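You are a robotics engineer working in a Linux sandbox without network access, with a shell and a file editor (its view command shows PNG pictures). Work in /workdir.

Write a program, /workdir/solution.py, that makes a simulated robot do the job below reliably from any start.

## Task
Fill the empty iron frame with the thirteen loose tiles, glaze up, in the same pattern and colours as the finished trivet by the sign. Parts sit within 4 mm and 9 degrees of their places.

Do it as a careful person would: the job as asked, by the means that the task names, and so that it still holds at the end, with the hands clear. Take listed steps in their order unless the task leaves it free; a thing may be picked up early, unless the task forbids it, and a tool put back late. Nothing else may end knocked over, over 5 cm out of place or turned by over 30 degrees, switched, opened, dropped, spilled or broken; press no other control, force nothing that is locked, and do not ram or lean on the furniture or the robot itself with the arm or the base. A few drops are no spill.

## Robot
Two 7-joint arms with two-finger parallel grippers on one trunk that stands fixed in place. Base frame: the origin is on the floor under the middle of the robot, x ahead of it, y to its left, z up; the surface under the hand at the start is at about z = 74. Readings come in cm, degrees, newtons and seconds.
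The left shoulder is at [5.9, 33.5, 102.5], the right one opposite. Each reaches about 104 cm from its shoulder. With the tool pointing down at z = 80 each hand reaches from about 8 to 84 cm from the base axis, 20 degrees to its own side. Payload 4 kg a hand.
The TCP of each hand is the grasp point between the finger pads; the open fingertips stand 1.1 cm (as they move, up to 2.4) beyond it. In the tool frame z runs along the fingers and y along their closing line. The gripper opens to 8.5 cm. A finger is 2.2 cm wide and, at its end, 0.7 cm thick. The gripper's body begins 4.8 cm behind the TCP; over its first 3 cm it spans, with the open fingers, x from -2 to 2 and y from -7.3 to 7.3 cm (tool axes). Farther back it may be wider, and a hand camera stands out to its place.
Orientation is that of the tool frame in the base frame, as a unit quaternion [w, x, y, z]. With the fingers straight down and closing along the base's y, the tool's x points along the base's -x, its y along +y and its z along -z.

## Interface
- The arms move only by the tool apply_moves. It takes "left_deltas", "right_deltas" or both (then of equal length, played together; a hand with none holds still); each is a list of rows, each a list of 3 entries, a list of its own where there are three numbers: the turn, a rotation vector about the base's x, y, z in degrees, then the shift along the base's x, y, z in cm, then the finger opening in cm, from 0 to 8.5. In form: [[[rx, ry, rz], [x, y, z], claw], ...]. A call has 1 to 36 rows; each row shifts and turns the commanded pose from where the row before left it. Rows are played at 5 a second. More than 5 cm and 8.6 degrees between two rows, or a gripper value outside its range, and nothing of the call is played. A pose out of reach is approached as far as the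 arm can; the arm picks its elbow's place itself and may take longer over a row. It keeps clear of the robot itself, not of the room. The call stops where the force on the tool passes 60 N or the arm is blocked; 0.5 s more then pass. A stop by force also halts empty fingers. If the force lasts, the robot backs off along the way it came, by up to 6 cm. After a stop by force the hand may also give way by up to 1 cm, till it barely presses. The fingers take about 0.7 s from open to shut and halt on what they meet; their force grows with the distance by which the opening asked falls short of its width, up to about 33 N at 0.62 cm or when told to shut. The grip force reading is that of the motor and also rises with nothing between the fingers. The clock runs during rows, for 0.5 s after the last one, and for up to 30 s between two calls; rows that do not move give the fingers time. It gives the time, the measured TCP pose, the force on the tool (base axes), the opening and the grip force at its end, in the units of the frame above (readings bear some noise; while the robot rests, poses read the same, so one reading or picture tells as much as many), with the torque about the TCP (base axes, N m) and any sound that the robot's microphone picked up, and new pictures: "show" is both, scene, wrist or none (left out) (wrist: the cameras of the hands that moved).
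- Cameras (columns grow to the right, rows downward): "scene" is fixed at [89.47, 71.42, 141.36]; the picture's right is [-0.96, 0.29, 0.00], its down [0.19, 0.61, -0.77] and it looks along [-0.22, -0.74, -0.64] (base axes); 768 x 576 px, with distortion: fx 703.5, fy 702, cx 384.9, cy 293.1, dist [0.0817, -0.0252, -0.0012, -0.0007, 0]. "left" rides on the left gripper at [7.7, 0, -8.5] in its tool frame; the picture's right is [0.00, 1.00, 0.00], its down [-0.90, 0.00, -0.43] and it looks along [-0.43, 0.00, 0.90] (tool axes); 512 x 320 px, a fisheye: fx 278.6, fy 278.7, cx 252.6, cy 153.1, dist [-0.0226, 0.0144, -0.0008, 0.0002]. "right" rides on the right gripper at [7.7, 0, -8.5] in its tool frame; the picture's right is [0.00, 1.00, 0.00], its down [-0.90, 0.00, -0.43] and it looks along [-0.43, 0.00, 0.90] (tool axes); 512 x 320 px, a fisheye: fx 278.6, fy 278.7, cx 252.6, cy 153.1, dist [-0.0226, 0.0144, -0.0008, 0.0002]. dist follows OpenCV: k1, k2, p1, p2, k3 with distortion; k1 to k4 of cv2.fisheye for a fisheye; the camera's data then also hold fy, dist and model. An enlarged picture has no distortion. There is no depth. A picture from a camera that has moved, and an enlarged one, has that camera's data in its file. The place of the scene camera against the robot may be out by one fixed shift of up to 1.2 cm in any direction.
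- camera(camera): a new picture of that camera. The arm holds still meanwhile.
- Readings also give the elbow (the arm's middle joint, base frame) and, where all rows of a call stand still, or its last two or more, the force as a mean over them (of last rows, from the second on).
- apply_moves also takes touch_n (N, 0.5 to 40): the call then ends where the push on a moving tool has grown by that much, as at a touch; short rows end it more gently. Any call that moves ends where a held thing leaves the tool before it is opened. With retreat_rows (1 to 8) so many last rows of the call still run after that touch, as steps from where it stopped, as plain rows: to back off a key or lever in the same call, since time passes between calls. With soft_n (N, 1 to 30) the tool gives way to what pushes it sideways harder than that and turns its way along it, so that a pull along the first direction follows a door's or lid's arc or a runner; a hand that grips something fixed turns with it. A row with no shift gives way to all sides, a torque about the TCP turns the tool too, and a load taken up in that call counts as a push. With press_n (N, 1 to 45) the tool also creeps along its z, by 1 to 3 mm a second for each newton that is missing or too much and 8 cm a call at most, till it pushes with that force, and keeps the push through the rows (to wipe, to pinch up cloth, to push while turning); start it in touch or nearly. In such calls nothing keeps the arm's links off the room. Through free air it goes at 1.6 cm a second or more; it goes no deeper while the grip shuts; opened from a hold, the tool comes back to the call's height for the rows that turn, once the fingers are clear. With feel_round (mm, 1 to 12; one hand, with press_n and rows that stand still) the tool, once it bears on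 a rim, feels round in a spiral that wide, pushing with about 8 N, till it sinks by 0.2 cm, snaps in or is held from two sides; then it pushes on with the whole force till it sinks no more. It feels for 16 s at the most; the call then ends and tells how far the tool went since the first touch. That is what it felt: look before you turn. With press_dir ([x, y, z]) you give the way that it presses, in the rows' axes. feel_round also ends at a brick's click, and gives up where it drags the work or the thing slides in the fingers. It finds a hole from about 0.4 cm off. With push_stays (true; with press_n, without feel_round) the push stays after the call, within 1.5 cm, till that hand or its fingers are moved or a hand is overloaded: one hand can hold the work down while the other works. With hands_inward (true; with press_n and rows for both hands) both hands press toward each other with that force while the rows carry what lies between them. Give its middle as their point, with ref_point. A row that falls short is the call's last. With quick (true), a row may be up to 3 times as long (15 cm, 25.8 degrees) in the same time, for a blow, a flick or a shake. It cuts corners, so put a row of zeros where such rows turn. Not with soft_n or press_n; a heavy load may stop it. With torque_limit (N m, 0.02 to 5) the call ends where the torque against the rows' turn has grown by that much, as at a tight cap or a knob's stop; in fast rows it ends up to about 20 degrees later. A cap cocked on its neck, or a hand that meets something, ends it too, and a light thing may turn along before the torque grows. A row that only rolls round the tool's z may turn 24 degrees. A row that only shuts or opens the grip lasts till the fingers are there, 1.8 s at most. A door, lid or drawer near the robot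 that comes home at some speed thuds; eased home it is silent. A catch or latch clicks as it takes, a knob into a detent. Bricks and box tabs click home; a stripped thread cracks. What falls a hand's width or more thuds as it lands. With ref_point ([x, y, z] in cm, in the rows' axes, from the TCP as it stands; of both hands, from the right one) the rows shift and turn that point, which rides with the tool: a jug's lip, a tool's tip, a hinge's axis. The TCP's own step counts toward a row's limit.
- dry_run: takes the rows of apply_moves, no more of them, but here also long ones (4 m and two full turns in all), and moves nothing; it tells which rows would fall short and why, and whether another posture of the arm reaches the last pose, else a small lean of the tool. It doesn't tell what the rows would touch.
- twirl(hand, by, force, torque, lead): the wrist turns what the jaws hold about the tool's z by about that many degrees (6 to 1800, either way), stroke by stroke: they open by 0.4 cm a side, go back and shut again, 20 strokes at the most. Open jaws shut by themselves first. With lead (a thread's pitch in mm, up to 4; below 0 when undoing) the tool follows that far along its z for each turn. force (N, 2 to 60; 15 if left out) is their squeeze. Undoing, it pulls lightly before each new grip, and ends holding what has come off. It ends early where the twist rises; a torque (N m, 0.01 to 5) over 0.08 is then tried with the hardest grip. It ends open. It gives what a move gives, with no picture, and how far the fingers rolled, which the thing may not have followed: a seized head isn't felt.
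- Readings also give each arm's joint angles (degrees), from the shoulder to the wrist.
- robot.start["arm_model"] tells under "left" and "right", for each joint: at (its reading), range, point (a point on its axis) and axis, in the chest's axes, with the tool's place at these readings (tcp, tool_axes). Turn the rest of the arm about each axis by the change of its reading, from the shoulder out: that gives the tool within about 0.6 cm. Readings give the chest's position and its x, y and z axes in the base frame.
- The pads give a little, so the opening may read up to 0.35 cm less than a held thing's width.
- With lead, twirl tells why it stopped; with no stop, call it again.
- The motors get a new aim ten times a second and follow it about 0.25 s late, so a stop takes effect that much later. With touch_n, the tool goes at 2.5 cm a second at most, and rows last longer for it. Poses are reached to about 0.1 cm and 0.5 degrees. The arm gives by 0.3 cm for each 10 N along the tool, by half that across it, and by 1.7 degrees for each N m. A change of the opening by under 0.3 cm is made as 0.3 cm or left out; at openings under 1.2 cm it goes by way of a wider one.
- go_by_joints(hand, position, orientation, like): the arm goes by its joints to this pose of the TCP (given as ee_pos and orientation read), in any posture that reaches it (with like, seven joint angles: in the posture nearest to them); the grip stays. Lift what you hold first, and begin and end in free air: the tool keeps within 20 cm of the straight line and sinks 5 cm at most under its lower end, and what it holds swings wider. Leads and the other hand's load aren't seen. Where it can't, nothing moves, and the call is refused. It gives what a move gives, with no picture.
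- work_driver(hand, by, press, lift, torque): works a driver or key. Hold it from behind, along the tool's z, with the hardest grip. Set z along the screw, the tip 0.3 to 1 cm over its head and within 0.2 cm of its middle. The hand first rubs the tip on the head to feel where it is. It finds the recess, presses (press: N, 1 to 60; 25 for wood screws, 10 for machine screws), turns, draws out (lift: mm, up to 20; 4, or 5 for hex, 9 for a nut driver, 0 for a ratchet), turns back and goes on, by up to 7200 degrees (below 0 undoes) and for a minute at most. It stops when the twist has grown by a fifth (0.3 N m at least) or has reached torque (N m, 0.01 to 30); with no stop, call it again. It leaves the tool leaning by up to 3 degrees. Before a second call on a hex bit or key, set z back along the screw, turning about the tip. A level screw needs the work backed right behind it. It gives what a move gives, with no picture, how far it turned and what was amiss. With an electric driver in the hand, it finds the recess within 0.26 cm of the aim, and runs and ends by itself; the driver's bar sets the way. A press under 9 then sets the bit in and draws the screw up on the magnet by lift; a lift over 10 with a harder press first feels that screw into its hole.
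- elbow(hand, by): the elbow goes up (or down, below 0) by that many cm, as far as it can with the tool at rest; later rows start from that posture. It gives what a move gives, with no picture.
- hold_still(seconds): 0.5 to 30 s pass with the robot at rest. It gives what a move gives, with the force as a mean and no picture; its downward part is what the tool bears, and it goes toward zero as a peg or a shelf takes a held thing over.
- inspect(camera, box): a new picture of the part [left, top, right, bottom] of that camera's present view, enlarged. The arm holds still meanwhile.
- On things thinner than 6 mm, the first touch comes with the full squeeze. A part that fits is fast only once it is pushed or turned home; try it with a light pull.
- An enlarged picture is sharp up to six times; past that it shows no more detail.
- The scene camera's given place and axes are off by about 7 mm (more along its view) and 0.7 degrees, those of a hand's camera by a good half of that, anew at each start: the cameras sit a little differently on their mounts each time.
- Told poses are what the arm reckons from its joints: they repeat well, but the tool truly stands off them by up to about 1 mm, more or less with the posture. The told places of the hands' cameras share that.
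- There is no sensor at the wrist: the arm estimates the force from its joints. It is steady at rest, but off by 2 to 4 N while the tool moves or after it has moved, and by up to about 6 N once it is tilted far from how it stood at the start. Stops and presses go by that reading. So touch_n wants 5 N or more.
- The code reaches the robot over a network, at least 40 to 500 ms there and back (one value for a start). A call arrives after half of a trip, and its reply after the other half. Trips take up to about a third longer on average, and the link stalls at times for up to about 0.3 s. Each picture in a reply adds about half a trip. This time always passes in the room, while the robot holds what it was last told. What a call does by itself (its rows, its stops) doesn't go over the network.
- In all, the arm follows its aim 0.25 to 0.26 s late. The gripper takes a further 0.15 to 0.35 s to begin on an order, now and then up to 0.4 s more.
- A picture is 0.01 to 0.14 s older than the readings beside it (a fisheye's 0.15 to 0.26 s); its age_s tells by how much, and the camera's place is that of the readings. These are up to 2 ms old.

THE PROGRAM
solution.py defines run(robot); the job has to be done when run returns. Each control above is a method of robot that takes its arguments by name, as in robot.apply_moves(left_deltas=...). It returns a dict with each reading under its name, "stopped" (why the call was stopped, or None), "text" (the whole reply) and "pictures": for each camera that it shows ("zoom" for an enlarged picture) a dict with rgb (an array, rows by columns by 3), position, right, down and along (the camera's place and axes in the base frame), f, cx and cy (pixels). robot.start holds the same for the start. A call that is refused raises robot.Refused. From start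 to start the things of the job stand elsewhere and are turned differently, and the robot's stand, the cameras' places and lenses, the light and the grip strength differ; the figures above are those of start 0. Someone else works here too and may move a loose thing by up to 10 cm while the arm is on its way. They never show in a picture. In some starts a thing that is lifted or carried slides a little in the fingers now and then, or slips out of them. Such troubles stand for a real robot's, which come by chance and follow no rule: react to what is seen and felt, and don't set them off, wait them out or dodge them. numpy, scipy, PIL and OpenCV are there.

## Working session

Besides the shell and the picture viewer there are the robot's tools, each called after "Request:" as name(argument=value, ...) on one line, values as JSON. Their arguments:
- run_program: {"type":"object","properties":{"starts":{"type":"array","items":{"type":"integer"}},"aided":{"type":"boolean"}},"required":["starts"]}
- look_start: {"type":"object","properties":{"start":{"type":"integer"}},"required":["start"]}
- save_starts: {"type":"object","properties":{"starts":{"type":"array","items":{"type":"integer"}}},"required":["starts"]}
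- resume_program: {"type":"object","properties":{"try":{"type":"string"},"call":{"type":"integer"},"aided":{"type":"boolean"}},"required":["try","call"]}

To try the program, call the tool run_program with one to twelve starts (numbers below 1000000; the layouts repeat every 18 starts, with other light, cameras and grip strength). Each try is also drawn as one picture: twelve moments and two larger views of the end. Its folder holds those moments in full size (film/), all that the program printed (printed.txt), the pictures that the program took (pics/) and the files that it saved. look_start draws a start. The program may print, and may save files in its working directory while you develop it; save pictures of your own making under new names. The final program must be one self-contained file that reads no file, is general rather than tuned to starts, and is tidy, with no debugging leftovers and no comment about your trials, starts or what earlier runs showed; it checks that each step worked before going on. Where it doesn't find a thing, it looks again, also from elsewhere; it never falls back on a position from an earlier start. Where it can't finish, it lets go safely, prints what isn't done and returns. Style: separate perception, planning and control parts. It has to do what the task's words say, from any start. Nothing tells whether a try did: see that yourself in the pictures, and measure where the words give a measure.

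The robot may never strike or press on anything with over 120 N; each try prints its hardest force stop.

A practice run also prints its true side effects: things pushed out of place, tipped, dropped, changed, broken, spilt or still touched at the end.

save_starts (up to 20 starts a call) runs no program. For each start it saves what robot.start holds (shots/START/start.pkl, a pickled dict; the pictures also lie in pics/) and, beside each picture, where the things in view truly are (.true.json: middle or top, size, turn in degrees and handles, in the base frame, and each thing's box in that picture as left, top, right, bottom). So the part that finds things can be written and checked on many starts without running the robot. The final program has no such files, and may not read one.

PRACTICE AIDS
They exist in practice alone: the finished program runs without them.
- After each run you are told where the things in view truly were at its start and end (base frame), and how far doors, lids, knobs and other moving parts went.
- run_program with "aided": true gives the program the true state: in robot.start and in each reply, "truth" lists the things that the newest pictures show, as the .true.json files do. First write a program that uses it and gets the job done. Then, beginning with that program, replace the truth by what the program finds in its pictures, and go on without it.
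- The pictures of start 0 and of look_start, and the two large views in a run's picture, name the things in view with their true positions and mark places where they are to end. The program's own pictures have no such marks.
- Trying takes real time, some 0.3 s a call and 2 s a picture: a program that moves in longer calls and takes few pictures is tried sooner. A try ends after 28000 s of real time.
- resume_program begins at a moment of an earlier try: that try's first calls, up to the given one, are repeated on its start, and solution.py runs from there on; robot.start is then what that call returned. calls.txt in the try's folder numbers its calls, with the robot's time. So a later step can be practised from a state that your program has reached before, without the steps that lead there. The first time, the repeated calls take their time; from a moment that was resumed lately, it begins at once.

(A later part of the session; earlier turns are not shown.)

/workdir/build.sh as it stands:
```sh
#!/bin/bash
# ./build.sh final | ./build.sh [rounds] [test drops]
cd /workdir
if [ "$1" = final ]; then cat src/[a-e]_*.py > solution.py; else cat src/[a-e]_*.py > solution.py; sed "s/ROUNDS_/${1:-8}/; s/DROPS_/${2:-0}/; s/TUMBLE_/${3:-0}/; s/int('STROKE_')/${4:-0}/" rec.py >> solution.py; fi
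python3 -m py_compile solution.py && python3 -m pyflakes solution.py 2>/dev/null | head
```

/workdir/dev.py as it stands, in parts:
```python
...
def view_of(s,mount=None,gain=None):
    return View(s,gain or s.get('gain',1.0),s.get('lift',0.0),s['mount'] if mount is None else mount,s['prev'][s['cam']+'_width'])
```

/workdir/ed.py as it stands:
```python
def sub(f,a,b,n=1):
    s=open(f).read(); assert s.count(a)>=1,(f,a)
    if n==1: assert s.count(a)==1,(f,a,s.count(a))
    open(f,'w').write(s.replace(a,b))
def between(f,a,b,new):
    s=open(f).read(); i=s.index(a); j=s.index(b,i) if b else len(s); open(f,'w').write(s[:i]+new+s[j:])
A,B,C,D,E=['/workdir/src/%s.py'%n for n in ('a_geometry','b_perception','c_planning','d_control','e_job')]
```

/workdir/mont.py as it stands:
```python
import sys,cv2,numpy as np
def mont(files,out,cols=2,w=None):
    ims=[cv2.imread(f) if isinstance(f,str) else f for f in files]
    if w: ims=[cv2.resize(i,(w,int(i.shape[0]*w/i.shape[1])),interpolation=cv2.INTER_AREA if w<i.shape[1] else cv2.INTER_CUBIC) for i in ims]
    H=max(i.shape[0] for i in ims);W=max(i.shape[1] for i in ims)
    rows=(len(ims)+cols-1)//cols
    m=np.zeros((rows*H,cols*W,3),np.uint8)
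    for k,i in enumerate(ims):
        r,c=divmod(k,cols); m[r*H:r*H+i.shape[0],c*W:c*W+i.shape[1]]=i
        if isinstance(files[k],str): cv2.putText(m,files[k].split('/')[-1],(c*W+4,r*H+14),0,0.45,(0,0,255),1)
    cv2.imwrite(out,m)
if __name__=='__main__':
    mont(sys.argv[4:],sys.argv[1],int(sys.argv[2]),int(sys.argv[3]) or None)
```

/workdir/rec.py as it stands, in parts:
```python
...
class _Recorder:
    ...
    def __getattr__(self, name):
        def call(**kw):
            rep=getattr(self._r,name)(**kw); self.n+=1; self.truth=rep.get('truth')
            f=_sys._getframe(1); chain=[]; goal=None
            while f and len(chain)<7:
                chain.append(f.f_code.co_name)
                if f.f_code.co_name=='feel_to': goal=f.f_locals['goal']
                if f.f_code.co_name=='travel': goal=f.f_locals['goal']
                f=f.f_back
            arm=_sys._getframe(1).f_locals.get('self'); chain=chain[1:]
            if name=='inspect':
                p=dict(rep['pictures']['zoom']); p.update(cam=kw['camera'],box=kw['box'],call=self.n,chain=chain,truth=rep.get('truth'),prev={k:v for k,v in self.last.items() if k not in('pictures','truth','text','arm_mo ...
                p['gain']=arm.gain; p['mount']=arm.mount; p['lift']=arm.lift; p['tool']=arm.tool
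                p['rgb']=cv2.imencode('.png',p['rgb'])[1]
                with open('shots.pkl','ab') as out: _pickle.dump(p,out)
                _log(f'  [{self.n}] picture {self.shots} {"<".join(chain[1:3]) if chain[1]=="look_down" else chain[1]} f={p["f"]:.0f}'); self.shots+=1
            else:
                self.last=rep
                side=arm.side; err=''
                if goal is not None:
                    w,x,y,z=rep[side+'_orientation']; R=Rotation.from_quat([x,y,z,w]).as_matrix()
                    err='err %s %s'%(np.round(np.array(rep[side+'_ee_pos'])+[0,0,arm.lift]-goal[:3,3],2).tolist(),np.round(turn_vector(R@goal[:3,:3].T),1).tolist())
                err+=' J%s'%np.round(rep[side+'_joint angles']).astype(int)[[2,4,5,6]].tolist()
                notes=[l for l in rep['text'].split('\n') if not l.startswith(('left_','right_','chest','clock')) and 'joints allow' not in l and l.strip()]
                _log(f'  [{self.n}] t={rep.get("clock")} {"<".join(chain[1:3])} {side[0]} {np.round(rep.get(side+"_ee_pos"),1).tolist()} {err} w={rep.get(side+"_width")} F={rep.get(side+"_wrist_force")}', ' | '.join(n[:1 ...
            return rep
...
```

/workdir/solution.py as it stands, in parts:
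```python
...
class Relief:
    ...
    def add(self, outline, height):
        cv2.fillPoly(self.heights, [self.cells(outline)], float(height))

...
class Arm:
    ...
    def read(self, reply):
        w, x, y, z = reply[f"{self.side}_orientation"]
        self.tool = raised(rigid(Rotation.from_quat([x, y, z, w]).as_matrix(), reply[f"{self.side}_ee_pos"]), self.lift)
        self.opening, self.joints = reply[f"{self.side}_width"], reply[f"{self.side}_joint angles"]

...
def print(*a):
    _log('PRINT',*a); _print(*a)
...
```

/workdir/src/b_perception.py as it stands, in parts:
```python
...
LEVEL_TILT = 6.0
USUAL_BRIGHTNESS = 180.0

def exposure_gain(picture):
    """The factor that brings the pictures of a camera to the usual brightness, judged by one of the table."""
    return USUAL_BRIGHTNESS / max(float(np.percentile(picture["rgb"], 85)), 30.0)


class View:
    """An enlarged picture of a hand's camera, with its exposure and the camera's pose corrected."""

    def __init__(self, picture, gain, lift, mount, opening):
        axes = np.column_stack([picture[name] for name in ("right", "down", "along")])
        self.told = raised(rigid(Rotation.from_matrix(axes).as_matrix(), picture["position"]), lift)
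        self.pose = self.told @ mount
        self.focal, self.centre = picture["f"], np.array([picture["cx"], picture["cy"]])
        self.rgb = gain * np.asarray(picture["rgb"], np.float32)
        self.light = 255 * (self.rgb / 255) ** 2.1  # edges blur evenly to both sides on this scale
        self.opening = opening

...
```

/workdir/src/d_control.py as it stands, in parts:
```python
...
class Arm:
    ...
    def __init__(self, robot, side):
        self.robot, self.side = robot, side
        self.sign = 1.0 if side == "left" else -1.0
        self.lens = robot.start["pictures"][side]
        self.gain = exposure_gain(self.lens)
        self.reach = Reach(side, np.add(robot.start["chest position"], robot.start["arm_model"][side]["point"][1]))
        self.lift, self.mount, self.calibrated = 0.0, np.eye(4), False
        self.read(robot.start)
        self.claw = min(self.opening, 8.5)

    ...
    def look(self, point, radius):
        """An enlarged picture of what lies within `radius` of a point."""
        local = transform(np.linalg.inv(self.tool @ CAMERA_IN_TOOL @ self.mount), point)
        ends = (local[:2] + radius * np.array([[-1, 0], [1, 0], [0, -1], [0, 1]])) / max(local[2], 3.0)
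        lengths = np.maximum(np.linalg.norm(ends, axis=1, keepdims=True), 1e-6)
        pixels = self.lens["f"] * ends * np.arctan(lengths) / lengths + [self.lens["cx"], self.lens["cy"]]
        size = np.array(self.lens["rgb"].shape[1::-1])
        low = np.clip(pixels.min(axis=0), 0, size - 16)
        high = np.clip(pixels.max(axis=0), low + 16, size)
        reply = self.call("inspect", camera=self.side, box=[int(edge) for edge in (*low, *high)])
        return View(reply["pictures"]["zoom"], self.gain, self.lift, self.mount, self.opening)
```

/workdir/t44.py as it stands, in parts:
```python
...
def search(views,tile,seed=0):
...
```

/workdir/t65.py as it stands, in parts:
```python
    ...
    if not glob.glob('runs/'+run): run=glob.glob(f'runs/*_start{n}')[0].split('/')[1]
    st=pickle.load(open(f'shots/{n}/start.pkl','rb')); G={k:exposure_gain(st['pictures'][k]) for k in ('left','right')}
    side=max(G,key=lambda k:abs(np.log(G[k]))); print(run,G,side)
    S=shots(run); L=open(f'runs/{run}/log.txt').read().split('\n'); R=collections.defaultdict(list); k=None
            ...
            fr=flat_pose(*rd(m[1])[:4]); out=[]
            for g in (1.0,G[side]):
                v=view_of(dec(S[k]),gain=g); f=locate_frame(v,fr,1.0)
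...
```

View /workdir/tmp/m.png

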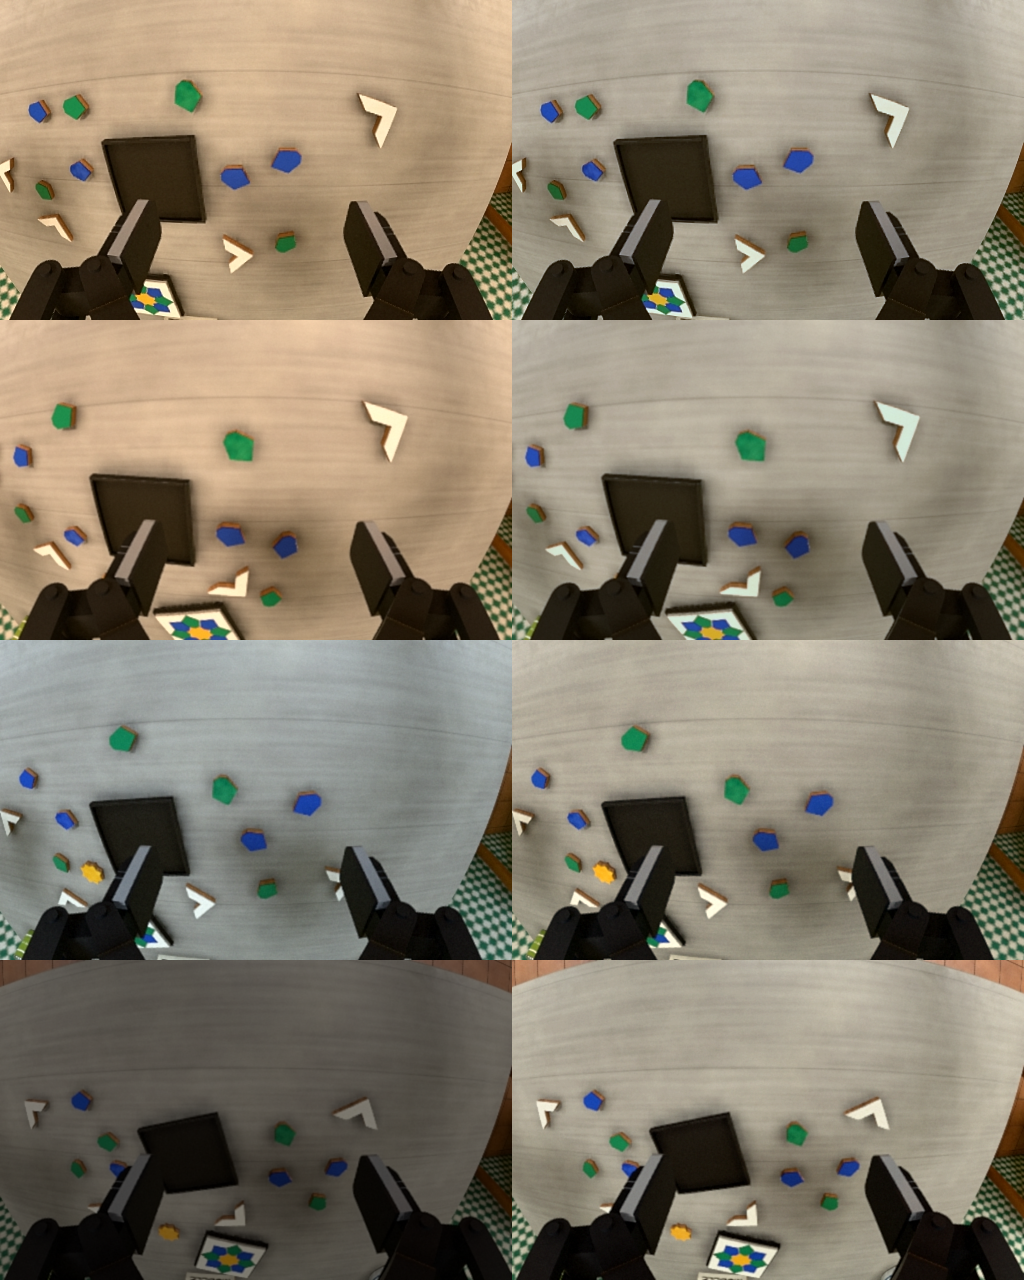

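```bash
cd /workdir && cat > tmp/edit_c.py <<'EOF'
from ed import *
between(B,'USUAL_BRIGHTNESS = 180.0','class View','''TABLE_COLOUR = np.array([181.0, 172.0, 154.0])


def channel_gains(picture):
    """The factors that undo a camera's exposure and colour cast, judged by a picture that mostly shows the table."""
    return (TABLE_COLOUR / np.maximum(np.percentile(picture["rgb"], 75, axis=(0, 1)), 30.0)).astype(np.float32)


''')
sub(B,'with its exposure and the camera','with its colours and the camera')
sub(B,'picture, gain, lift','picture, gains, lift')
sub(B,'''self.rgb = gain * np.asarray(picture["rgb"], np.float32)''','''self.rgb = np.minimum(gains * np.asarray(picture["rgb"], np.float32), 255 * gains.min())  # glare stays white''')
sub(D,'self.gain = exposure_gain(self.lens)','self.gains = channel_gains(self.lens)')
sub(D,'self.gain, self.lift','self.gains, self.lift')
sub('dev.py',"gain or s.get('gain',1.0)","s.get('gain',np.ones(3,np.float32)) if gain is None else gain")
sub('rec.py',"arm.gain;","arm.gains;")
EOF
PYTHONPATH=. python3 tmp/edit_c.py && sed -i "s/exposure_gain/channel_gains/; s/abs(np.log(G\[k\]))/abs(np.log(G[k].mean()))/; s/for g in (1.0,G/for g in (np.ones(3,np.float32),G/" t65.py && timeout 550 python3 t65.py | cut -c1-330; awk 'length>120 {print FILENAME":"FNR}' src/*.py; ./build.sh 30 0 0 0
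```

```text
018_start127 {'left': array([2.01, 2.02, 1.97], dtype=float32), 'right': array([1.12, 1.1 , 1.05], dtype=float32)} left
 frames [[('bbsbbbbbbbbbb', 0.0), ('busbbbbbbbbbb', 0.0)], [('bbsbbbbbbbbbb', 0.01), ('sbsbbbbbbbbbb', 0.01)], [('bbsbbbbbbbbbb', 0.0), ('sbsbbbbbbbbbb', 0.01)], [('busbbbbbbbbbb', 0.0), ('bssbbbbbbbbbb', 0.0)], [('busbbbbbbbbbb', 0.0), ('bssbbbbbbbbbb', 0.0)], [('bssssbsbbbbbb', 0.0), ('sssssbsbbbbbb', 0.01)], [('bssssbsbbbbbb'
  pick 4 mean [1.   0.02 1.   0.03] min sup [1. 1.] max d [0.04 0.05]
  see_grip 3 mean [0.88 0.01 0.9  0.01] min sup [0.83 0.86] max d [0.02 0.02]
  place 2 mean [1.   0.01 1.   0.01] min sup [1. 1.] max d [0.01 0.01]
  look_closely 33 mean [1.   0.01 1.   0.02] min sup [0.98 1.  ] max d [0.04 0.05]
016_start121 {'left': array([0.96, 0.96, 0.93], dtype=float32), 'right': array([0.71, 0.71, 0.7 ], dtype=float32)} right
 frames [[('buubbbbbbuubb', 0.01), ('bbbbbbbbbbbbb', 0.01)], [('busbbbbbbubbb', 0.0), ('bbsbbbbbbbbbb', 0.0)], [('sssssbbbbubbb', 0.0), ('sssssbbbbbbbb', 0.0)]]
  pick 5 mean [1.   0.05 1.   0.05] min sup [1. 1.] max d [0.14 0.14]
  see_grip 5 mean [0.97 0.06 0.95 0.06] min sup [0.86 0.8 ] max d [0.16 0.16]
  place 5 mean [1.   0.03 1.   0.03] min sup [1. 1.] max d [0.08 0.08]
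013_start115 {'left': array([1.01, 0.99, 0.96], dtype=float32), 'right': array([1.39, 1.37, 1.34], dtype=float32)} right
 frames [[('sssusbbbbbbuu', 0.0), ('sssssbbbbbbuu', 0.0)]]
  pick 7 mean [1.   0.02 1.   0.02] min sup [0.98 1.  ] max d [0.03 0.03]
  see_grip 5 mean [0.97 0.02 0.97 0.03] min sup [0.91 0.94] max d [0.05 0.05]
  place 5 mean [1.   0.01 1.   0.01] min sup [1. 1.] max d [0.03 0.03]
  look_closely 2 mean [1.   0.01 1.   0.01] min sup [1. 1.] max d [0.02 0.02]
```

Request:
run_program(starts=[127,242,228,268,253,269,222,265], aided=true)

```text
start 127: the program ran to its end; ended at 566 s after 309 calls; force stops 0; side effects: none; picture: runs/023_start127/film.png
truly, at the start (base frame, cm): empty iron frame middle [64.3, 5.0, 75.1], turned -77.0 degrees; star tile middle [87.0, -3.0, 74.8], turned 78.0 degrees; green petal tile middle [59.6, 22.1, 74.8], turned 24.0 degrees; green petal tile middle [69.6, -21.9, 74.8], turned -9.0 degrees; green petal tile middle [76.0, 30.3, 74.8], turned -148.0 degrees; green petal tile middle [61.9, -11.5, 74.8], turned 86.0 degrees; blue petal tile middle [68.6, -10.6, 74.8], turned 52.0 degrees; blue petal tile middle [67.0, 32.6, 74.8], turned -61.0 degrees; blue petal tile middle [53.2, -15.4, 74.8], turned 95.0 degrees; blue petal tile middle [69.1, 21.9, 74.8], turned 76.0 degrees; corner tile middle [57.1, 34.7, 74.8], turned 117.0 degrees; corner tile middle [56.5, -28.5, 74.8], turned 175.0 degrees; corner tile middle [79.1, 11.6, 74.8], turned 2.0 degrees; corner tile middle [83.6, -19.5, 74.8], turned 103.0 degrees
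truly, at the end (base frame, cm): empty iron frame middle [64.3, 5.0, 75.1], turned -77.0 degrees; star tile middle [64.3, 5.0, 76.2], turned 147.0 degrees; green petal tile middle [68.6, 6.1, 76.2], turned 14.0 degrees; green petal tile middle [65.2, 0.7, 76.2], turned -77.0 degrees; green petal tile middle [63.1, 9.6, 76.2], turned 103.0 degrees; green petal tile middle [59.8, 3.9, 76.2], turned -167.0 degrees; blue petal tile middle [60.5, 7.5, 76.2], turned 149.0 degrees; blue petal tile middle [68.2, 2.6, 76.2], turned -32.0 degrees; blue petal tile middle [61.7, 1.2, 76.2], turned -123.0 degrees; blue petal tile middle [66.7, 9.1, 76.2], turned 58.0 degrees; corner tile middle [66.9, 9.4, 76.2], turned 12.0 degrees; corner tile middle [61.6, 0.8, 76.2], turned -167.0 degrees; corner tile middle [68.5, 2.5, 76.2], turned -78.0 degrees; corner tile middle [60.0, 7.8, 76.2], turned 103.0 degrees
Setback: the fingers did not get hold of the yellow star.
Done: all thirteen tiles are in place.

start 242: the program ran to its end; ended at 543 s after 266 calls; force stops 0; side effects: none; picture: runs/023_start242/film.png
truly, at the start (base frame, cm): empty iron frame middle [65.8, 5.0, 75.1], turned -93.0 degrees; star tile middle [82.2, -6.2, 74.8], turned 49.0 degrees; green petal tile middle [54.1, 19.7, 74.8], turned 41.0 degrees; green petal tile middle [66.8, -22.7, 74.8], turned 58.0 degrees; green petal tile middle [82.6, 24.7, 74.8], turned 171.0 degrees; green petal tile middle [49.0, -5.4, 74.8], turned 118.0 degrees; blue petal tile middle [70.5, -10.4, 74.8], turned 82.0 degrees; blue petal tile middle [69.9, 26.4, 74.8], turned -11.0 degrees; blue petal tile middle [54.9, -17.1, 74.8], turned 117.0 degrees; blue petal tile middle [67.9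, 18.2, 74.8], turned 61.0 degrees; corner tile middle [51.7, 37.4, 74.8], turned 78.0 degrees; corner tile middle [56.7, -27.2, 74.8], turned -162.0 degrees; corner tile middle [78.0, 17.1, 74.8], turned -4.0 degrees; corner tile middle [77.6, -20.0, 74.8], turned 110.0 degrees
truly, at the end (base frame, cm): empty iron frame middle [65.8, 5.0, 75.1], turned -93.0 degrees; star tile middle [65.9, 5.0, 76.2], turned 42.0 degrees; green petal tile middle [70.4, 4.7, 76.2], turned -2.0 degrees; green petal tile middle [65.7, 0.4, 76.2], turned -93.0 degrees; green petal tile middle [61.4, 5.2, 76.2], turned 176.0 degrees; green petal tile middle [66.2, 9.5, 76.2], turned 86.0 degrees; blue petal tile middle [62.7, 8.4, 76.2], turned 130.0 degrees; blue petal tile middle [68.9, 1.5, 76.2], turned -48.0 degrees; blue petal tile middle [62.5, 1.9, 76.2], turned -138.0 degrees; blue petal tile middle [69.3, 8.0, 76.2], turned 42.0 degrees; corner tile middle [62.4, 8.7, 76.2], turned 87.0 degrees; corner tile middle [69.2, 1.3, 76.2], turned -93.0 degrees; corner tile middle [69.6, 8.3, 76.2], turned -4.0 degrees; corner tile middle [62.1, 1.7, 76.2], turned 177.0 degrees
Done: all thirteen tiles are in place.

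start 228: the program ran to its end; ended at 458 s after 277 calls; force stops 0; side effects: none; picture: runs/023_start228/film.png
truly, at the start (base frame, cm): empty iron frame middle [64.7, 5.2, 75.1], turned -88.0 degrees; star tile middle [83.1, -2.5, 74.8], turned 39.0 degrees; green petal tile middle [51.3, 11.9, 74.8], turned 14.0 degrees; green petal tile middle [68.4, -20.9, 74.8], turned 44.0 degrees; green petal tile middle [77.3, 26.7, 74.8], turned 147.0 degrees; green petal tile middle [51.9, -7.1, 74.8], turned 81.0 degrees; blue petal tile middle [63.2, -9.0, 74.8], turned 87.0 degrees; blue petal tile middle [60.9, 25.6, 74.8], turned -68.0 degrees; blue petal tile middle [52.0, -15.8, 74.8], turned 76.0 degrees; blue petal tile middle [63.8, 18.2, 74.8], turned 71.0 degrees; corner tile middle [54.6, 37.6, 74.8], turned 76.0 degrees; corner tile middle [65.5, -30.7, 74.8], turned -164.0 degrees; corner tile middle [80.8, 16.1, 74.8], turned 51.0 degrees; corner tile middle [78.7, -22.8, 74.8], turned 103.0 degrees
truly, at the end (base frame, cm): empty iron frame middle [64.7, 5.2, 75.1], turned -88.0 degrees; star tile middle [64.8, 5.2, 76.2], turned 46.0 degrees; green petal tile middle [69.3, 5.3, 76.2], turned 0.0 degrees; green petal tile middle [64.9, 0.6, 76.2], turned -88.0 degrees; green petal tile middle [64.5, 9.9, 76.2], turned 90.0 degrees; green petal tile middle [60.2, 5.1, 76.2], turned -179.0 degrees; blue petal tile middle [61.6, 1.9, 76.2], turned -135.0 degrees; blue petal tile middle [68.0, 2.1, 76.2], turned -44.0 degrees; blue petal tile middle [61.5, 8.3, 76.2], turned 137.0 degrees; blue petal tile middle [68.0, 8.6, 76.2], turned 47.0 degrees; corner tile middle [68.2, 8.9, 76.2], turned 2.0 degrees; corner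 tile middle [61.3, 1.6, 76.2], turned -178.0 degrees; corner tile middle [68.4, 1.9, 76.2], turned -88.0 degrees; corner tile middle [61.1, 8.7, 76.2], turned 91.0 degrees
Done: all thirteen tiles are in place.

start 268: the program ran to its end; ended at 605 s after 315 calls; force stops 0; side effects: none; picture: runs/023_start268/film.png
truly, at the start (base frame, cm): empty iron frame middle [67.3, 3.8, 75.1], turned -86.0 degrees; star tile middle [76.8, -9.8, 74.8], turned 37.0 degrees; green petal tile middle [58.4, 18.6, 74.8], turned 16.0 degrees; green petal tile middle [75.4, -17.7, 74.8], turned 29.0 degrees; green petal tile middle [78.4, 25.6, 74.8], turned 147.0 degrees; green petal tile middle [50.1, 3.9, 74.8], turned 103.0 degrees; blue petal tile middle [64.3, -11.6, 74.8], turned 72.0 degrees; blue petal tile middle [60.6, 31.0, 74.8], turned -61.0 degrees; blue petal tile middle [56.0, -18.7, 74.8], turned 100.0 degrees; blue petal tile middle [67.2, 23.2, 74.8], turned 59.0 degrees; corner tile middle [78.0, 37.9, 74.8], turned 71.0 degrees; corner tile middle [66.9, -28.8, 74.8], turned 169.0 degrees; corner tile middle [82.6, 10.9, 74.8], turned 50.0 degrees; corner tile middle [88.7, -20.8, 74.8], turned 141.0 degrees
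truly, at the end (base frame, cm): empty iron frame middle [67.3, 3.8, 75.1], turned -86.0 degrees; star tile middle [67.4, 3.8, 76.2], turned 49.0 degrees; green petal tile middle [67.7, -0.9, 76.2], turned -88.0 degrees; green petal tile middle [72.0, 4.3, 76.2], turned 4.0 degrees; green petal tile middle [67.1, 8.4, 76.2], turned 92.0 degrees; green petal tile middle [62.9, 3.5, 76.2], turned -174.0 degrees; blue petal tile middle [63.8, 6.9, 76.2], turned 137.0 degrees; blue petal tile middle [70.8, 0.7, 76.2], turned -42.0 degrees; blue petal tile middle [64.5, 0.4, 76.2], turned -132.0 degrees; blue petal tile middle [70.4, 7.3, 76.2], turned 49.0 degrees; corner tile middle [70.7, 7.6, 76.2], turned 5.0 degrees; corner tile middle [64.1, 0.0, 76.2], turned -177.0 degrees; corner tile middle [63.5, 7.2, 76.2], turned 94.0 degrees; corner tile middle [71.2, 0.4, 76.2], turned -86.0 degrees
Setback: the fingers did not get hold of the yellow star.
Done: all thirteen tiles are in place.

start 253: the program ran to its end; ended at 518 s after 279 calls; force stops 0; side effects: none; picture: runs/023_start253/film.png
truly, at the start (base frame, cm): empty iron frame middle [64.3, 5.0, 75.1], turned -77.0 degrees; star tile middle [87.0, -3.1, 74.8], turned 78.0 degrees; green petal tile middle [59.6, 22.0, 74.8], turned 24.0 degrees; green petal tile middle [69.6, -21.9, 74.8], turned -9.0 degrees; green petal tile middle [76.0, 30.3, 74.8], turned -148.0 degrees; green petal tile middle [61.9, -11.5, 74.8], turned 86.0 degrees; blue petal tile middle [68.6, -10.6, 74.8], turned 52.0 degrees; blue petal tile middle [67.0, 32.6, 74.8], turned -61.0 degrees; blue petal tile middle [53.2, -15.4, 74.8], turned 95.0 degrees; blue petal tile middle [69.1, 21.9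, 74.8], turned 76.0 degrees; corner tile middle [57.1, 34.7, 74.8], turned 117.0 degrees; corner tile middle [56.5, -28.5, 74.8], turned 175.0 degrees; corner tile middle [79.2, 11.6, 74.8], turned 2.0 degrees; corner tile middle [83.6, -19.5, 74.8], turned 103.0 degrees
truly, at the end (base frame, cm): empty iron frame middle [64.3, 5.0, 75.1], turned -77.0 degrees; star tile middle [64.2, 5.0, 76.2], turned 101.0 degrees; green petal tile middle [68.7, 5.9, 76.2], turned 12.0 degrees; green petal tile middle [65.3, 0.5, 76.2], turned -79.0 degrees; green petal tile middle [63.2, 9.5, 76.2], turned 102.0 degrees; green petal tile middle [59.8, 4.0, 76.2], turned -166.0 degrees; blue petal tile middle [60.5, 7.4, 76.2], turned 147.0 degrees; blue petal tile middle [68.1, 2.6, 76.2], turned -32.0 degrees; blue petal tile middle [61.7, 1.2, 76.2], turned -122.0 degrees; blue petal tile middle [66.8, 8.9, 76.2], turned 58.0 degrees; corner tile middle [66.9, 9.3, 76.2], turned 13.0 degrees; corner tile middle [61.6, 0.8, 76.2], turned -168.0 degrees; corner tile middle [68.4, 2.3, 76.2], turned -77.0 degrees; corner tile middle [60.0, 7.7, 76.2], turned 102.0 degrees
Done: all thirteen tiles are in place.

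start 269: the program ran to its end; ended at 491 s after 276 calls; force stops 0; side effects: none; picture: runs/023_start269/film.png
truly, at the start (base frame, cm): empty iron frame middle [63.3, 5.5, 75.1], turned -89.0 degrees; star tile middle [76.3, -4.9, 74.8], turned 31.0 degrees; green petal tile middle [59.9, 19.4, 74.8], turned 19.0 degrees; green petal tile middle [74.8, -17.5, 74.8], turned 16.0 degrees; green petal tile middle [76.6, 30.1, 74.8], turned -175.0 degrees; green petal tile middle [51.1, -7.4, 74.8], turned 129.0 degrees; blue petal tile middle [60.7, -10.7, 74.8], turned 77.0 degrees; blue petal tile middle [77.7, 23.3, 74.8], turned -68.0 degrees; blue petal tile middle [53.3, -15.0, 74.8], turned 65.0 degrees; blue petal tile middle [69.8, 21.8, 74.8], turned 71.0 degrees; corner tile middle [55.9, 36.7, 74.8], turned 90.0 degrees; corner tile middle [69.7, -28.6, 74.8], turned -146.0 degrees; corner tile middle [77.9, 6.6, 74.8], turned -3.0 degrees; corner tile middle [83.8, -21.7, 74.8], turned 153.0 degrees
truly, at the end (base frame, cm): empty iron frame middle [63.3, 5.5, 75.1], turned -89.0 degrees; star tile middle [63.3, 5.6, 76.2], turned 45.0 degrees; green petal tile middle [63.5, 1.0, 76.2], turned -89.0 degrees; green petal tile middle [68.0, 5.7, 76.2], turned 2.0 degrees; green petal tile middle [58.7, 5.5, 76.2], turned -178.0 degrees; green petal tile middle [63.1, 10.2, 76.2], turned 92.0 degrees; blue petal tile middle [60.1, 2.2, 76.2], turned -134.0 degrees; blue petal tile middle [66.6, 2.3, 76.2], turned -44.0 degrees; blue petal tile middle [66.5, 8.8, 76.2], turned 47.0 degrees; blue petal tile middle [59.9, 8.7, 76.2], turned 138.0 degrees; corner tile middle [59.6, 9.0, 76.2], turned 92.0 degrees;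 corner tile middle [59.9, 2.0, 76.2], turned -179.0 degrees; corner tile middle [66.8, 9.2, 76.2], turned 2.0 degrees; corner tile middle [67.0, 2.0, 76.2], turned -89.0 degrees
Done: all thirteen tiles are in place.

start 222: the program ran to its end; ended at 611 s after 285 calls; force stops 0; side effects: none; picture: runs/023_start222/film.png
truly, at the start (base frame, cm): empty iron frame middle [64.8, 6.2, 75.1], turned -87.0 degrees; star tile middle [76.7, -7.0, 74.8], turned 23.0 degrees; green petal tile middle [49.2, 9.6, 74.8], turned 28.0 degrees; green petal tile middle [66.1, -20.1, 74.8], turned 33.0 degrees; green petal tile middle [82.0, 23.5, 74.8], turned -180.0 degrees; green petal tile middle [52.9, -9.8, 74.8], turned 138.0 degrees; blue petal tile middle [66.7, -10.7, 74.8], turned 64.0 degrees; blue petal tile middle [63.1, 30.3, 74.8], turned -25.0 degrees; blue petal tile middle [53.2, -19.2, 74.8], turned 120.0 degrees; blue petal tile middle [64.2, 21.5, 74.8], turned 61.0 degrees; corner tile middle [66.6, 40.6, 74.8], turned 105.0 degrees; corner tile middle [58.0, -29.4, 74.8], turned 180.0 degrees; corner tile middle [83.2, 14.6, 74.8], turned 17.0 degrees; corner tile middle [78.9, -22.5, 74.8], turned 131.0 degrees
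truly, at the end (base frame, cm): empty iron frame middle [64.8, 6.2, 75.1], turned -87.0 degrees; star tile middle [64.8, 6.2, 76.2], turned 3.0 degrees; green petal tile middle [69.4, 6.3, 76.2], turned 4.0 degrees; green petal tile middle [64.9, 1.7, 76.2], turned -86.0 degrees; green petal tile middle [60.1, 5.9, 76.2], turned -175.0 degrees; green petal tile middle [64.5, 10.8, 76.2], turned 93.0 degrees; blue petal tile middle [61.3, 9.2, 76.2], turned 138.0 degrees; blue petal tile middle [68.2, 3.2, 76.2], turned -42.0 degrees; blue petal tile middle [61.7, 2.7, 76.2], turned -133.0 degrees; blue petal tile middle [67.7, 9.7, 76.2], turned 49.0 degrees; corner tile middle [68.1, 10.0, 76.2], turned 3.0 degrees; corner tile middle [61.4, 2.4, 76.2], turned -177.0 degrees; corner tile middle [68.6, 2.9, 76.2], turned -86.0 degrees; corner tile middle [61.1, 9.6, 76.2], turned 92.0 degrees
Setback: the blue petal does not lie as it did.
Done: all thirteen tiles are in place.

start 265: the program ran to its end; ended at 440 s after 266 calls; force stops 0; side effects: none; picture: runs/023_start265/film.png
truly, at the start (base frame, cm): empty iron frame middle [65.3, 5.9, 75.1], turned -88.0 degrees; star tile middle [80.3, -10.0, 74.8], turned 54.0 degrees; green petal tile middle [57.4, 22.9, 74.8], turned 11.0 degrees; green petal tile middle [72.9, -21.6, 74.8], turned 34.0 degrees; green petal tile middle [75.6, 20.7, 74.8], turned 174.0 degrees; green petal tile middle [58.1, -6.9, 74.8], turned 132.0 degrees; blue petal tile middle [65.5, -10.5, 74.8], turned 89.0 degrees; blue petal tile middle [70.0, 27.6, 74.8], turned -26.0 degrees; blue petal tile middle [45.9, -12.7, 74.8], turned 87.0 degrees; blue petal tile middle [67.4, 18.7, 74.8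], turned 86.0 degrees; corner tile middle [58.2, 39.3, 74.8], turned 87.0 degrees; corner tile middle [62.2, -28.3, 74.8], turned 169.0 degrees; corner tile middle [81.6, 8.6, 74.8], turned 2.0 degrees; corner tile middle [82.5, -22.0, 74.8], turned 118.0 degrees
truly, at the end (base frame, cm): empty iron frame middle [65.3, 5.9, 75.1], turned -88.0 degrees; star tile middle [65.3, 5.9, 76.2], turned 46.0 degrees; green petal tile middle [65.3, 1.4, 76.2], turned -88.0 degrees; green petal tile middle [70.0, 6.0, 76.2], turned -2.0 degrees; green petal tile middle [60.7, 5.8, 76.2], turned -179.0 degrees; green petal tile middle [65.4, 10.4, 76.2], turned 92.0 degrees; blue petal tile middle [62.1, 2.6, 76.2], turned -133.0 degrees; blue petal tile middle [68.5, 2.7, 76.2], turned -45.0 degrees; blue petal tile middle [62.0, 9.1, 76.2], turned 137.0 degrees; blue petal tile middle [68.6, 9.2, 76.2], turned 48.0 degrees; corner tile middle [68.8, 9.5, 76.2], turned 1.0 degrees; corner tile middle [61.9, 2.2, 76.2], turned -178.0 degrees; corner tile middle [69.0, 2.3, 76.2], turned -88.0 degrees; corner tile middle [61.6, 9.3, 76.2], turned 91.0 degrees
Done: all thirteen tiles are in place.
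```

```bash
cd /workdir && for r in 127 268; do echo == $r; grep -B11 -A1 'did not get hold' runs/023_start$r/log.txt | cut -c1-260; grep -A40 'did not get hold' runs/023_start$r/log.txt | grep -E 'MOVE' | head -2; done; echo; grep -B6 'does not lie as' runs/023_start222/log.txt | cut -c1-220
```

```text
== 127
  [123] t=256.1 travel<look_down r [59.8, 2.1, 86.3] err [0.06, 0.05, 0.03] [-0.3, -0.0, -0.3] J[-8, 12, 26, -10] w=8.52 F=[-4.4, 0.9, -0.6] 
  [124] picture 37 look_down<measure_frame f=370
    locate_frame (64.29 5.11 76.30 yaw 12.4 tilt 0.0) from (64.22 5.06 76.30 yaw 12.7 tilt 0.0) 1.00/1.00 1.00/1.00 1.00/1.00 1.00/1.00
  [125] t=259.0 travel<come_over r [59.9, -20.0, 81.1] err [-0.06, 0.03, -0.0] [0.3, -0.1, 0.3] J[-7, 6, 45, -4] w=8.52 F=[-0.6, 0.5, -1.9] 
  [126] picture 38 pick f=926
    locate_tile yellow star (59.96 -19.94 75.60 yaw 36.2 tilt 0.0) from (60.00 -20.00 75.60 yaw 36.5 tilt 0.0) 1.00/1.00 1.00/1.00 1.00/1.00 1.00/1.00
  [127] t=261.1 travel<pick r [60.0, -20.0, 78.9] err [0.08, -0.05, 0.03] [-0.1, -0.1, 0.0] J[-6, 7, 43, -5] w=6.8 F=[-2.0, 1.0, 0.5] 
  [128] t=263.1 feel_to<pick r [59.9, -20.0, 76.5] err [0.01, 0.0, -0.05] [-0.1, -0.1, 0.0] J[-6, 7, 40, -5] w=6.8 F=[0.1, 0.2, -0.6] 
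  [129] t=264.5 set_claw<pick r [59.9, -20.0, 76.5]  J[-6, 7, 40, -5] w=4.72 F=[0.0, 0.2, -0.6] 
  [130] t=265.9 set_claw<pick r [59.9, -20.0, 76.5]  J[-6, 7, 40, -5] w=6.8 F=[0.0, 0.1, -0.5] 
  [131] t=267.5 travel<withdraw r [60.0, -19.9, 79.5] err [0.04, 0.03, 0.01] [0.0, 0.0, 0.0] J[-6, 6, 44, -5] w=6.8 F=[-0.9, -0.6, -1.4] 
PRINT Setback: the fingers did not get hold of the yellow star.
  [132] t=269.6 travel<rise r [59.9, -20.0, 86.7] err [-0.05, -0.04, 0.03] [-0.1, -0.0, 0.0] J[-7, 6, 53, -4] w=6.8 F=[-1.2, 0.3, -1.6] 
MOVE yellow star (56.08 -25.25 75.60 yaw 35.4 tilt 0.0) right hlr -32/4/-0 w 5.43 cost 0.6 SLOT (64.26 5.12 77.00 yaw 102.4 tilt 0.0)
== 268
  [133] t=282.3 travel<look_down r [62.8, 1.0, 86.3] err [0.05, -0.05, 0.0] [-0.0, 0.2, -0.2] J[-20, 27, 30, -21] w=8.52 F=[0.1, 1.2, 1.0] 
  [134] picture 39 look_down<measure_frame f=376
    locate_frame (67.31 3.85 76.30 yaw 3.8 tilt 0.0) from (67.34 3.84 76.30 yaw 3.8 tilt 0.0) 1.00/1.00 1.00/1.00 1.00/1.00 1.00/1.00
  [135] t=285.4 travel<come_over r [76.8, -9.6, 81.3] err [0.04, 0.02, -0.0] [0.1, 0.1, -0.2] J[-17, 19, 63, -15] w=8.52 F=[-1.4, 2.0, 0.0] 
  [136] picture 40 pick f=959
    locate_tile yellow star (76.75 -9.71 75.60 yaw 36.5 tilt 0.0) from (76.99 -9.55 75.60 yaw 33.8 tilt 0.0) 1.00/1.00 1.00/1.00 1.00/1.00 1.00/1.00
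  [137] t=287.7 travel<pick r [76.4, -9.8, 79.0] err [-0.1, -0.02, -0.0] [-0.0, -0.0, 0.4] J[-17, 20, 59, -13] w=6.8 F=[-0.5, 1.7, 0.4] 
  [138] t=289.8 feel_to<pick r [76.6, -9.8, 76.7] err [0.02, -0.01, -0.01] [0.1, -0.1, -0.1] J[-17, 20, 57, -13] w=6.8 F=[-0.6, 0.5, 1.8] 
  [139] t=291.4 set_claw<pick r [76.6, -9.8, 76.7]  J[-17, 20, 57, -13] w=4.72 F=[-0.5, 0.5, 1.8] 
  [140] t=292.9 set_claw<pick r [76.6, -9.8, 76.7]  J[-17, 20, 57, -13] w=6.92 F=[-0.5, 0.5, 1.7] 
  [141] t=294.7 travel<withdraw r [76.6, -9.8, 79.6] err [0.01, 0.0, -0.04] [0.0, 0.0, 0.0] J[-17, 19, 60, -13] w=6.92 F=[-1.6, 1.3, -0.3] 
PRINT Setback: the fingers did not get hold of the yellow star.
  [142] t=296.8 travel<rise r [76.6, -9.7, 86.8] err [0.01, 0.07, 0.05] [0.0, 0.0, -0.0] J[-19, 20, 69, -12] w=6.92 F=[0.5, 1.1, -0.2] 
MOVE yellow star (82.30 -15.72 75.60 yaw 36.3 tilt 0.0) right hlr 14/20/-0 w 5.43 cost 2.4 SLOT (67.35 3.84 77.00 yaw 48.8 tilt 0.0)

  [125] t=285.0 travel<look_down r [60.4, 3.1, 86.3] err [-0.01, -0.03, -0.03] [0.2, 0.2, -0.1] J[-24, 34, 30, -26] w=8.52 F=[-1.4, 2.0, 1.3] 
  [126] picture 39 look_down<measure_frame f=382
    locate_frame (64.83 6.17 76.30 yaw 3.1 tilt 0.0) from (64.83 6.17 76.30 yaw 3.1 tilt 0.0) 1.00/1.00 1.00/1.00 1.00/1.00 1.00/1.00
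  [127] t=288.5 travel<come_over r [67.0, -10.1, 80.9] err [-0.02, -0.02, -0.09] [-0.1, 0.1, -0.2] J[-26, 24, 70, -10] w=8.52 F=[-0.8, 0.0, 0.8] 
  [128] picture 40 pick f=1020
    locate_tile blue petal (66.74 -10.77 75.60 yaw 63.8 tilt 0.0) from (66.63 -10.06 75.60 yaw -134.2 tilt 0.0) 0.25/1.00 1.00/1.00 0.14/1.00 1.00/1.00 0.36/1.00
PRINT Setback: the blue petal does not lie as it did.
```

```bash
cd /workdir && cp -r src tmp/src_v9 && ./build.sh final && cat > t68.py <<'EOF'
import ast,re,collections
s=open('solution.py').read(); t=ast.parse(s)
names=set()
for n in ast.walk(t):
    if isinstance(n,(ast.FunctionDef,ast.ClassDef)): names.add(n.name)
    if isinstance(n,ast.Name) and isinstance(n.ctx,ast.Store): names.add(n.id)
    if isinstance(n,ast.Attribute) and isinstance(n.ctx,ast.Store): names.add(n.attr)
    if isinstance(n,ast.alias): names.add((n.asname or n.name))
loads=collections.Counter([n.id for n in ast.walk(t) if isinstance(n,ast.Name) and isinstance(n.ctx,ast.Load)]+[n.attr for n in ast.walk(t) if isinstance(n,ast.Attribute) and isinstance(n.ctx,ast.Load)])
print('unused',[n for n in sorted(names) if not loads[n]])
for f in ast.walk(t):
    if isinstance(f,ast.FunctionDef):
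        L={n.id for n in ast.walk(f) if isinstance(n,ast.Name) and isinstance(n.ctx,ast.Load)}
        St={n.id for n in ast.walk(f) if isinstance(n,ast.Name) and isinstance(n.ctx,ast.Store)}|{a.arg for a in f.args.args}
        if St-L-{'_','self'}: print(f.name,St-L-{'_','self'})
print([l for l in s.split('\n') if re.search(r'open\(|truth|pickle|TODO|debug|trial|print\(',l)])
EOF
python3 t68.py; wc -l solution.py; awk 'length>120' solution.py; grep -n '#' solution.py | grep -v '====\|----' | cut -c1-150; md5sum solution.py
```

```text
unused ['_', '__str__']
['        print(f"Setback: {setback}.")', '            print("Not done: no tile is in place.")', '            print(f"Not done. Not in place: {\', \'.join(missing)}.")', '            print("Done: all thirteen tiles are in place.")']
1747 solution.py
19:# Geometry: poses, the parts and the hand
96:# Each arm shifts its readings so that the table, which it finds by touch, lies at this height.
99:# The pattern is an eight-fold rosette in a square. Heights count from the table.
254:# Perception
257:# Spread of a first guess along x, y, z (cm) and about them (degrees).
267:# Stages of the search for a tile in any pose: how many poses are kept, their steps, the steps' size and the facets'.
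287:        self.rgb = np.minimum(gains * np.asarray(picture["rgb"], np.float32), 255 * gains.min())  # glare stays white
288:        self.light = 255 * (self.rgb / 255) ** 2.1  # edges blur evenly to both sides on this scale
657:    best = best_of([tile.pose] + [pose for colour in sorted({tile.colour, "white"})  # glare can whiten any glaze
794:# Planning
842:                    taper = max(-TILE_HEIGHT / 2 - z, 0.0)  # a tile narrows toward its back
1168:# Control
1295:# The job
1301:# Shifts, in a tile's frame, with which it is offered to its slot in turn.
1304:# Hand, place of its camera and heading. The main views cover the table; the others see it from elsewhere.
1309:# Turn from the outward heading, lean, and place of the TCP from a tile, along the heading, across it and up.
1311:# Turn from the outward heading, lean, and place of the camera from a point, outward and across.
1420:        view = self.look_down(pose[:3, 3], 15.0, tile.shape.radius + 1.5, SLANT_VIEW)  # from above, a tilt hardly shows
1604:        pose = locate_tile(view, tile, 0.7, [tile.pose[2, 3]], support=0.65)  # the fingers shade its edges
fdc517ba55404343a3aeb8babfd9c863  solution.py
```

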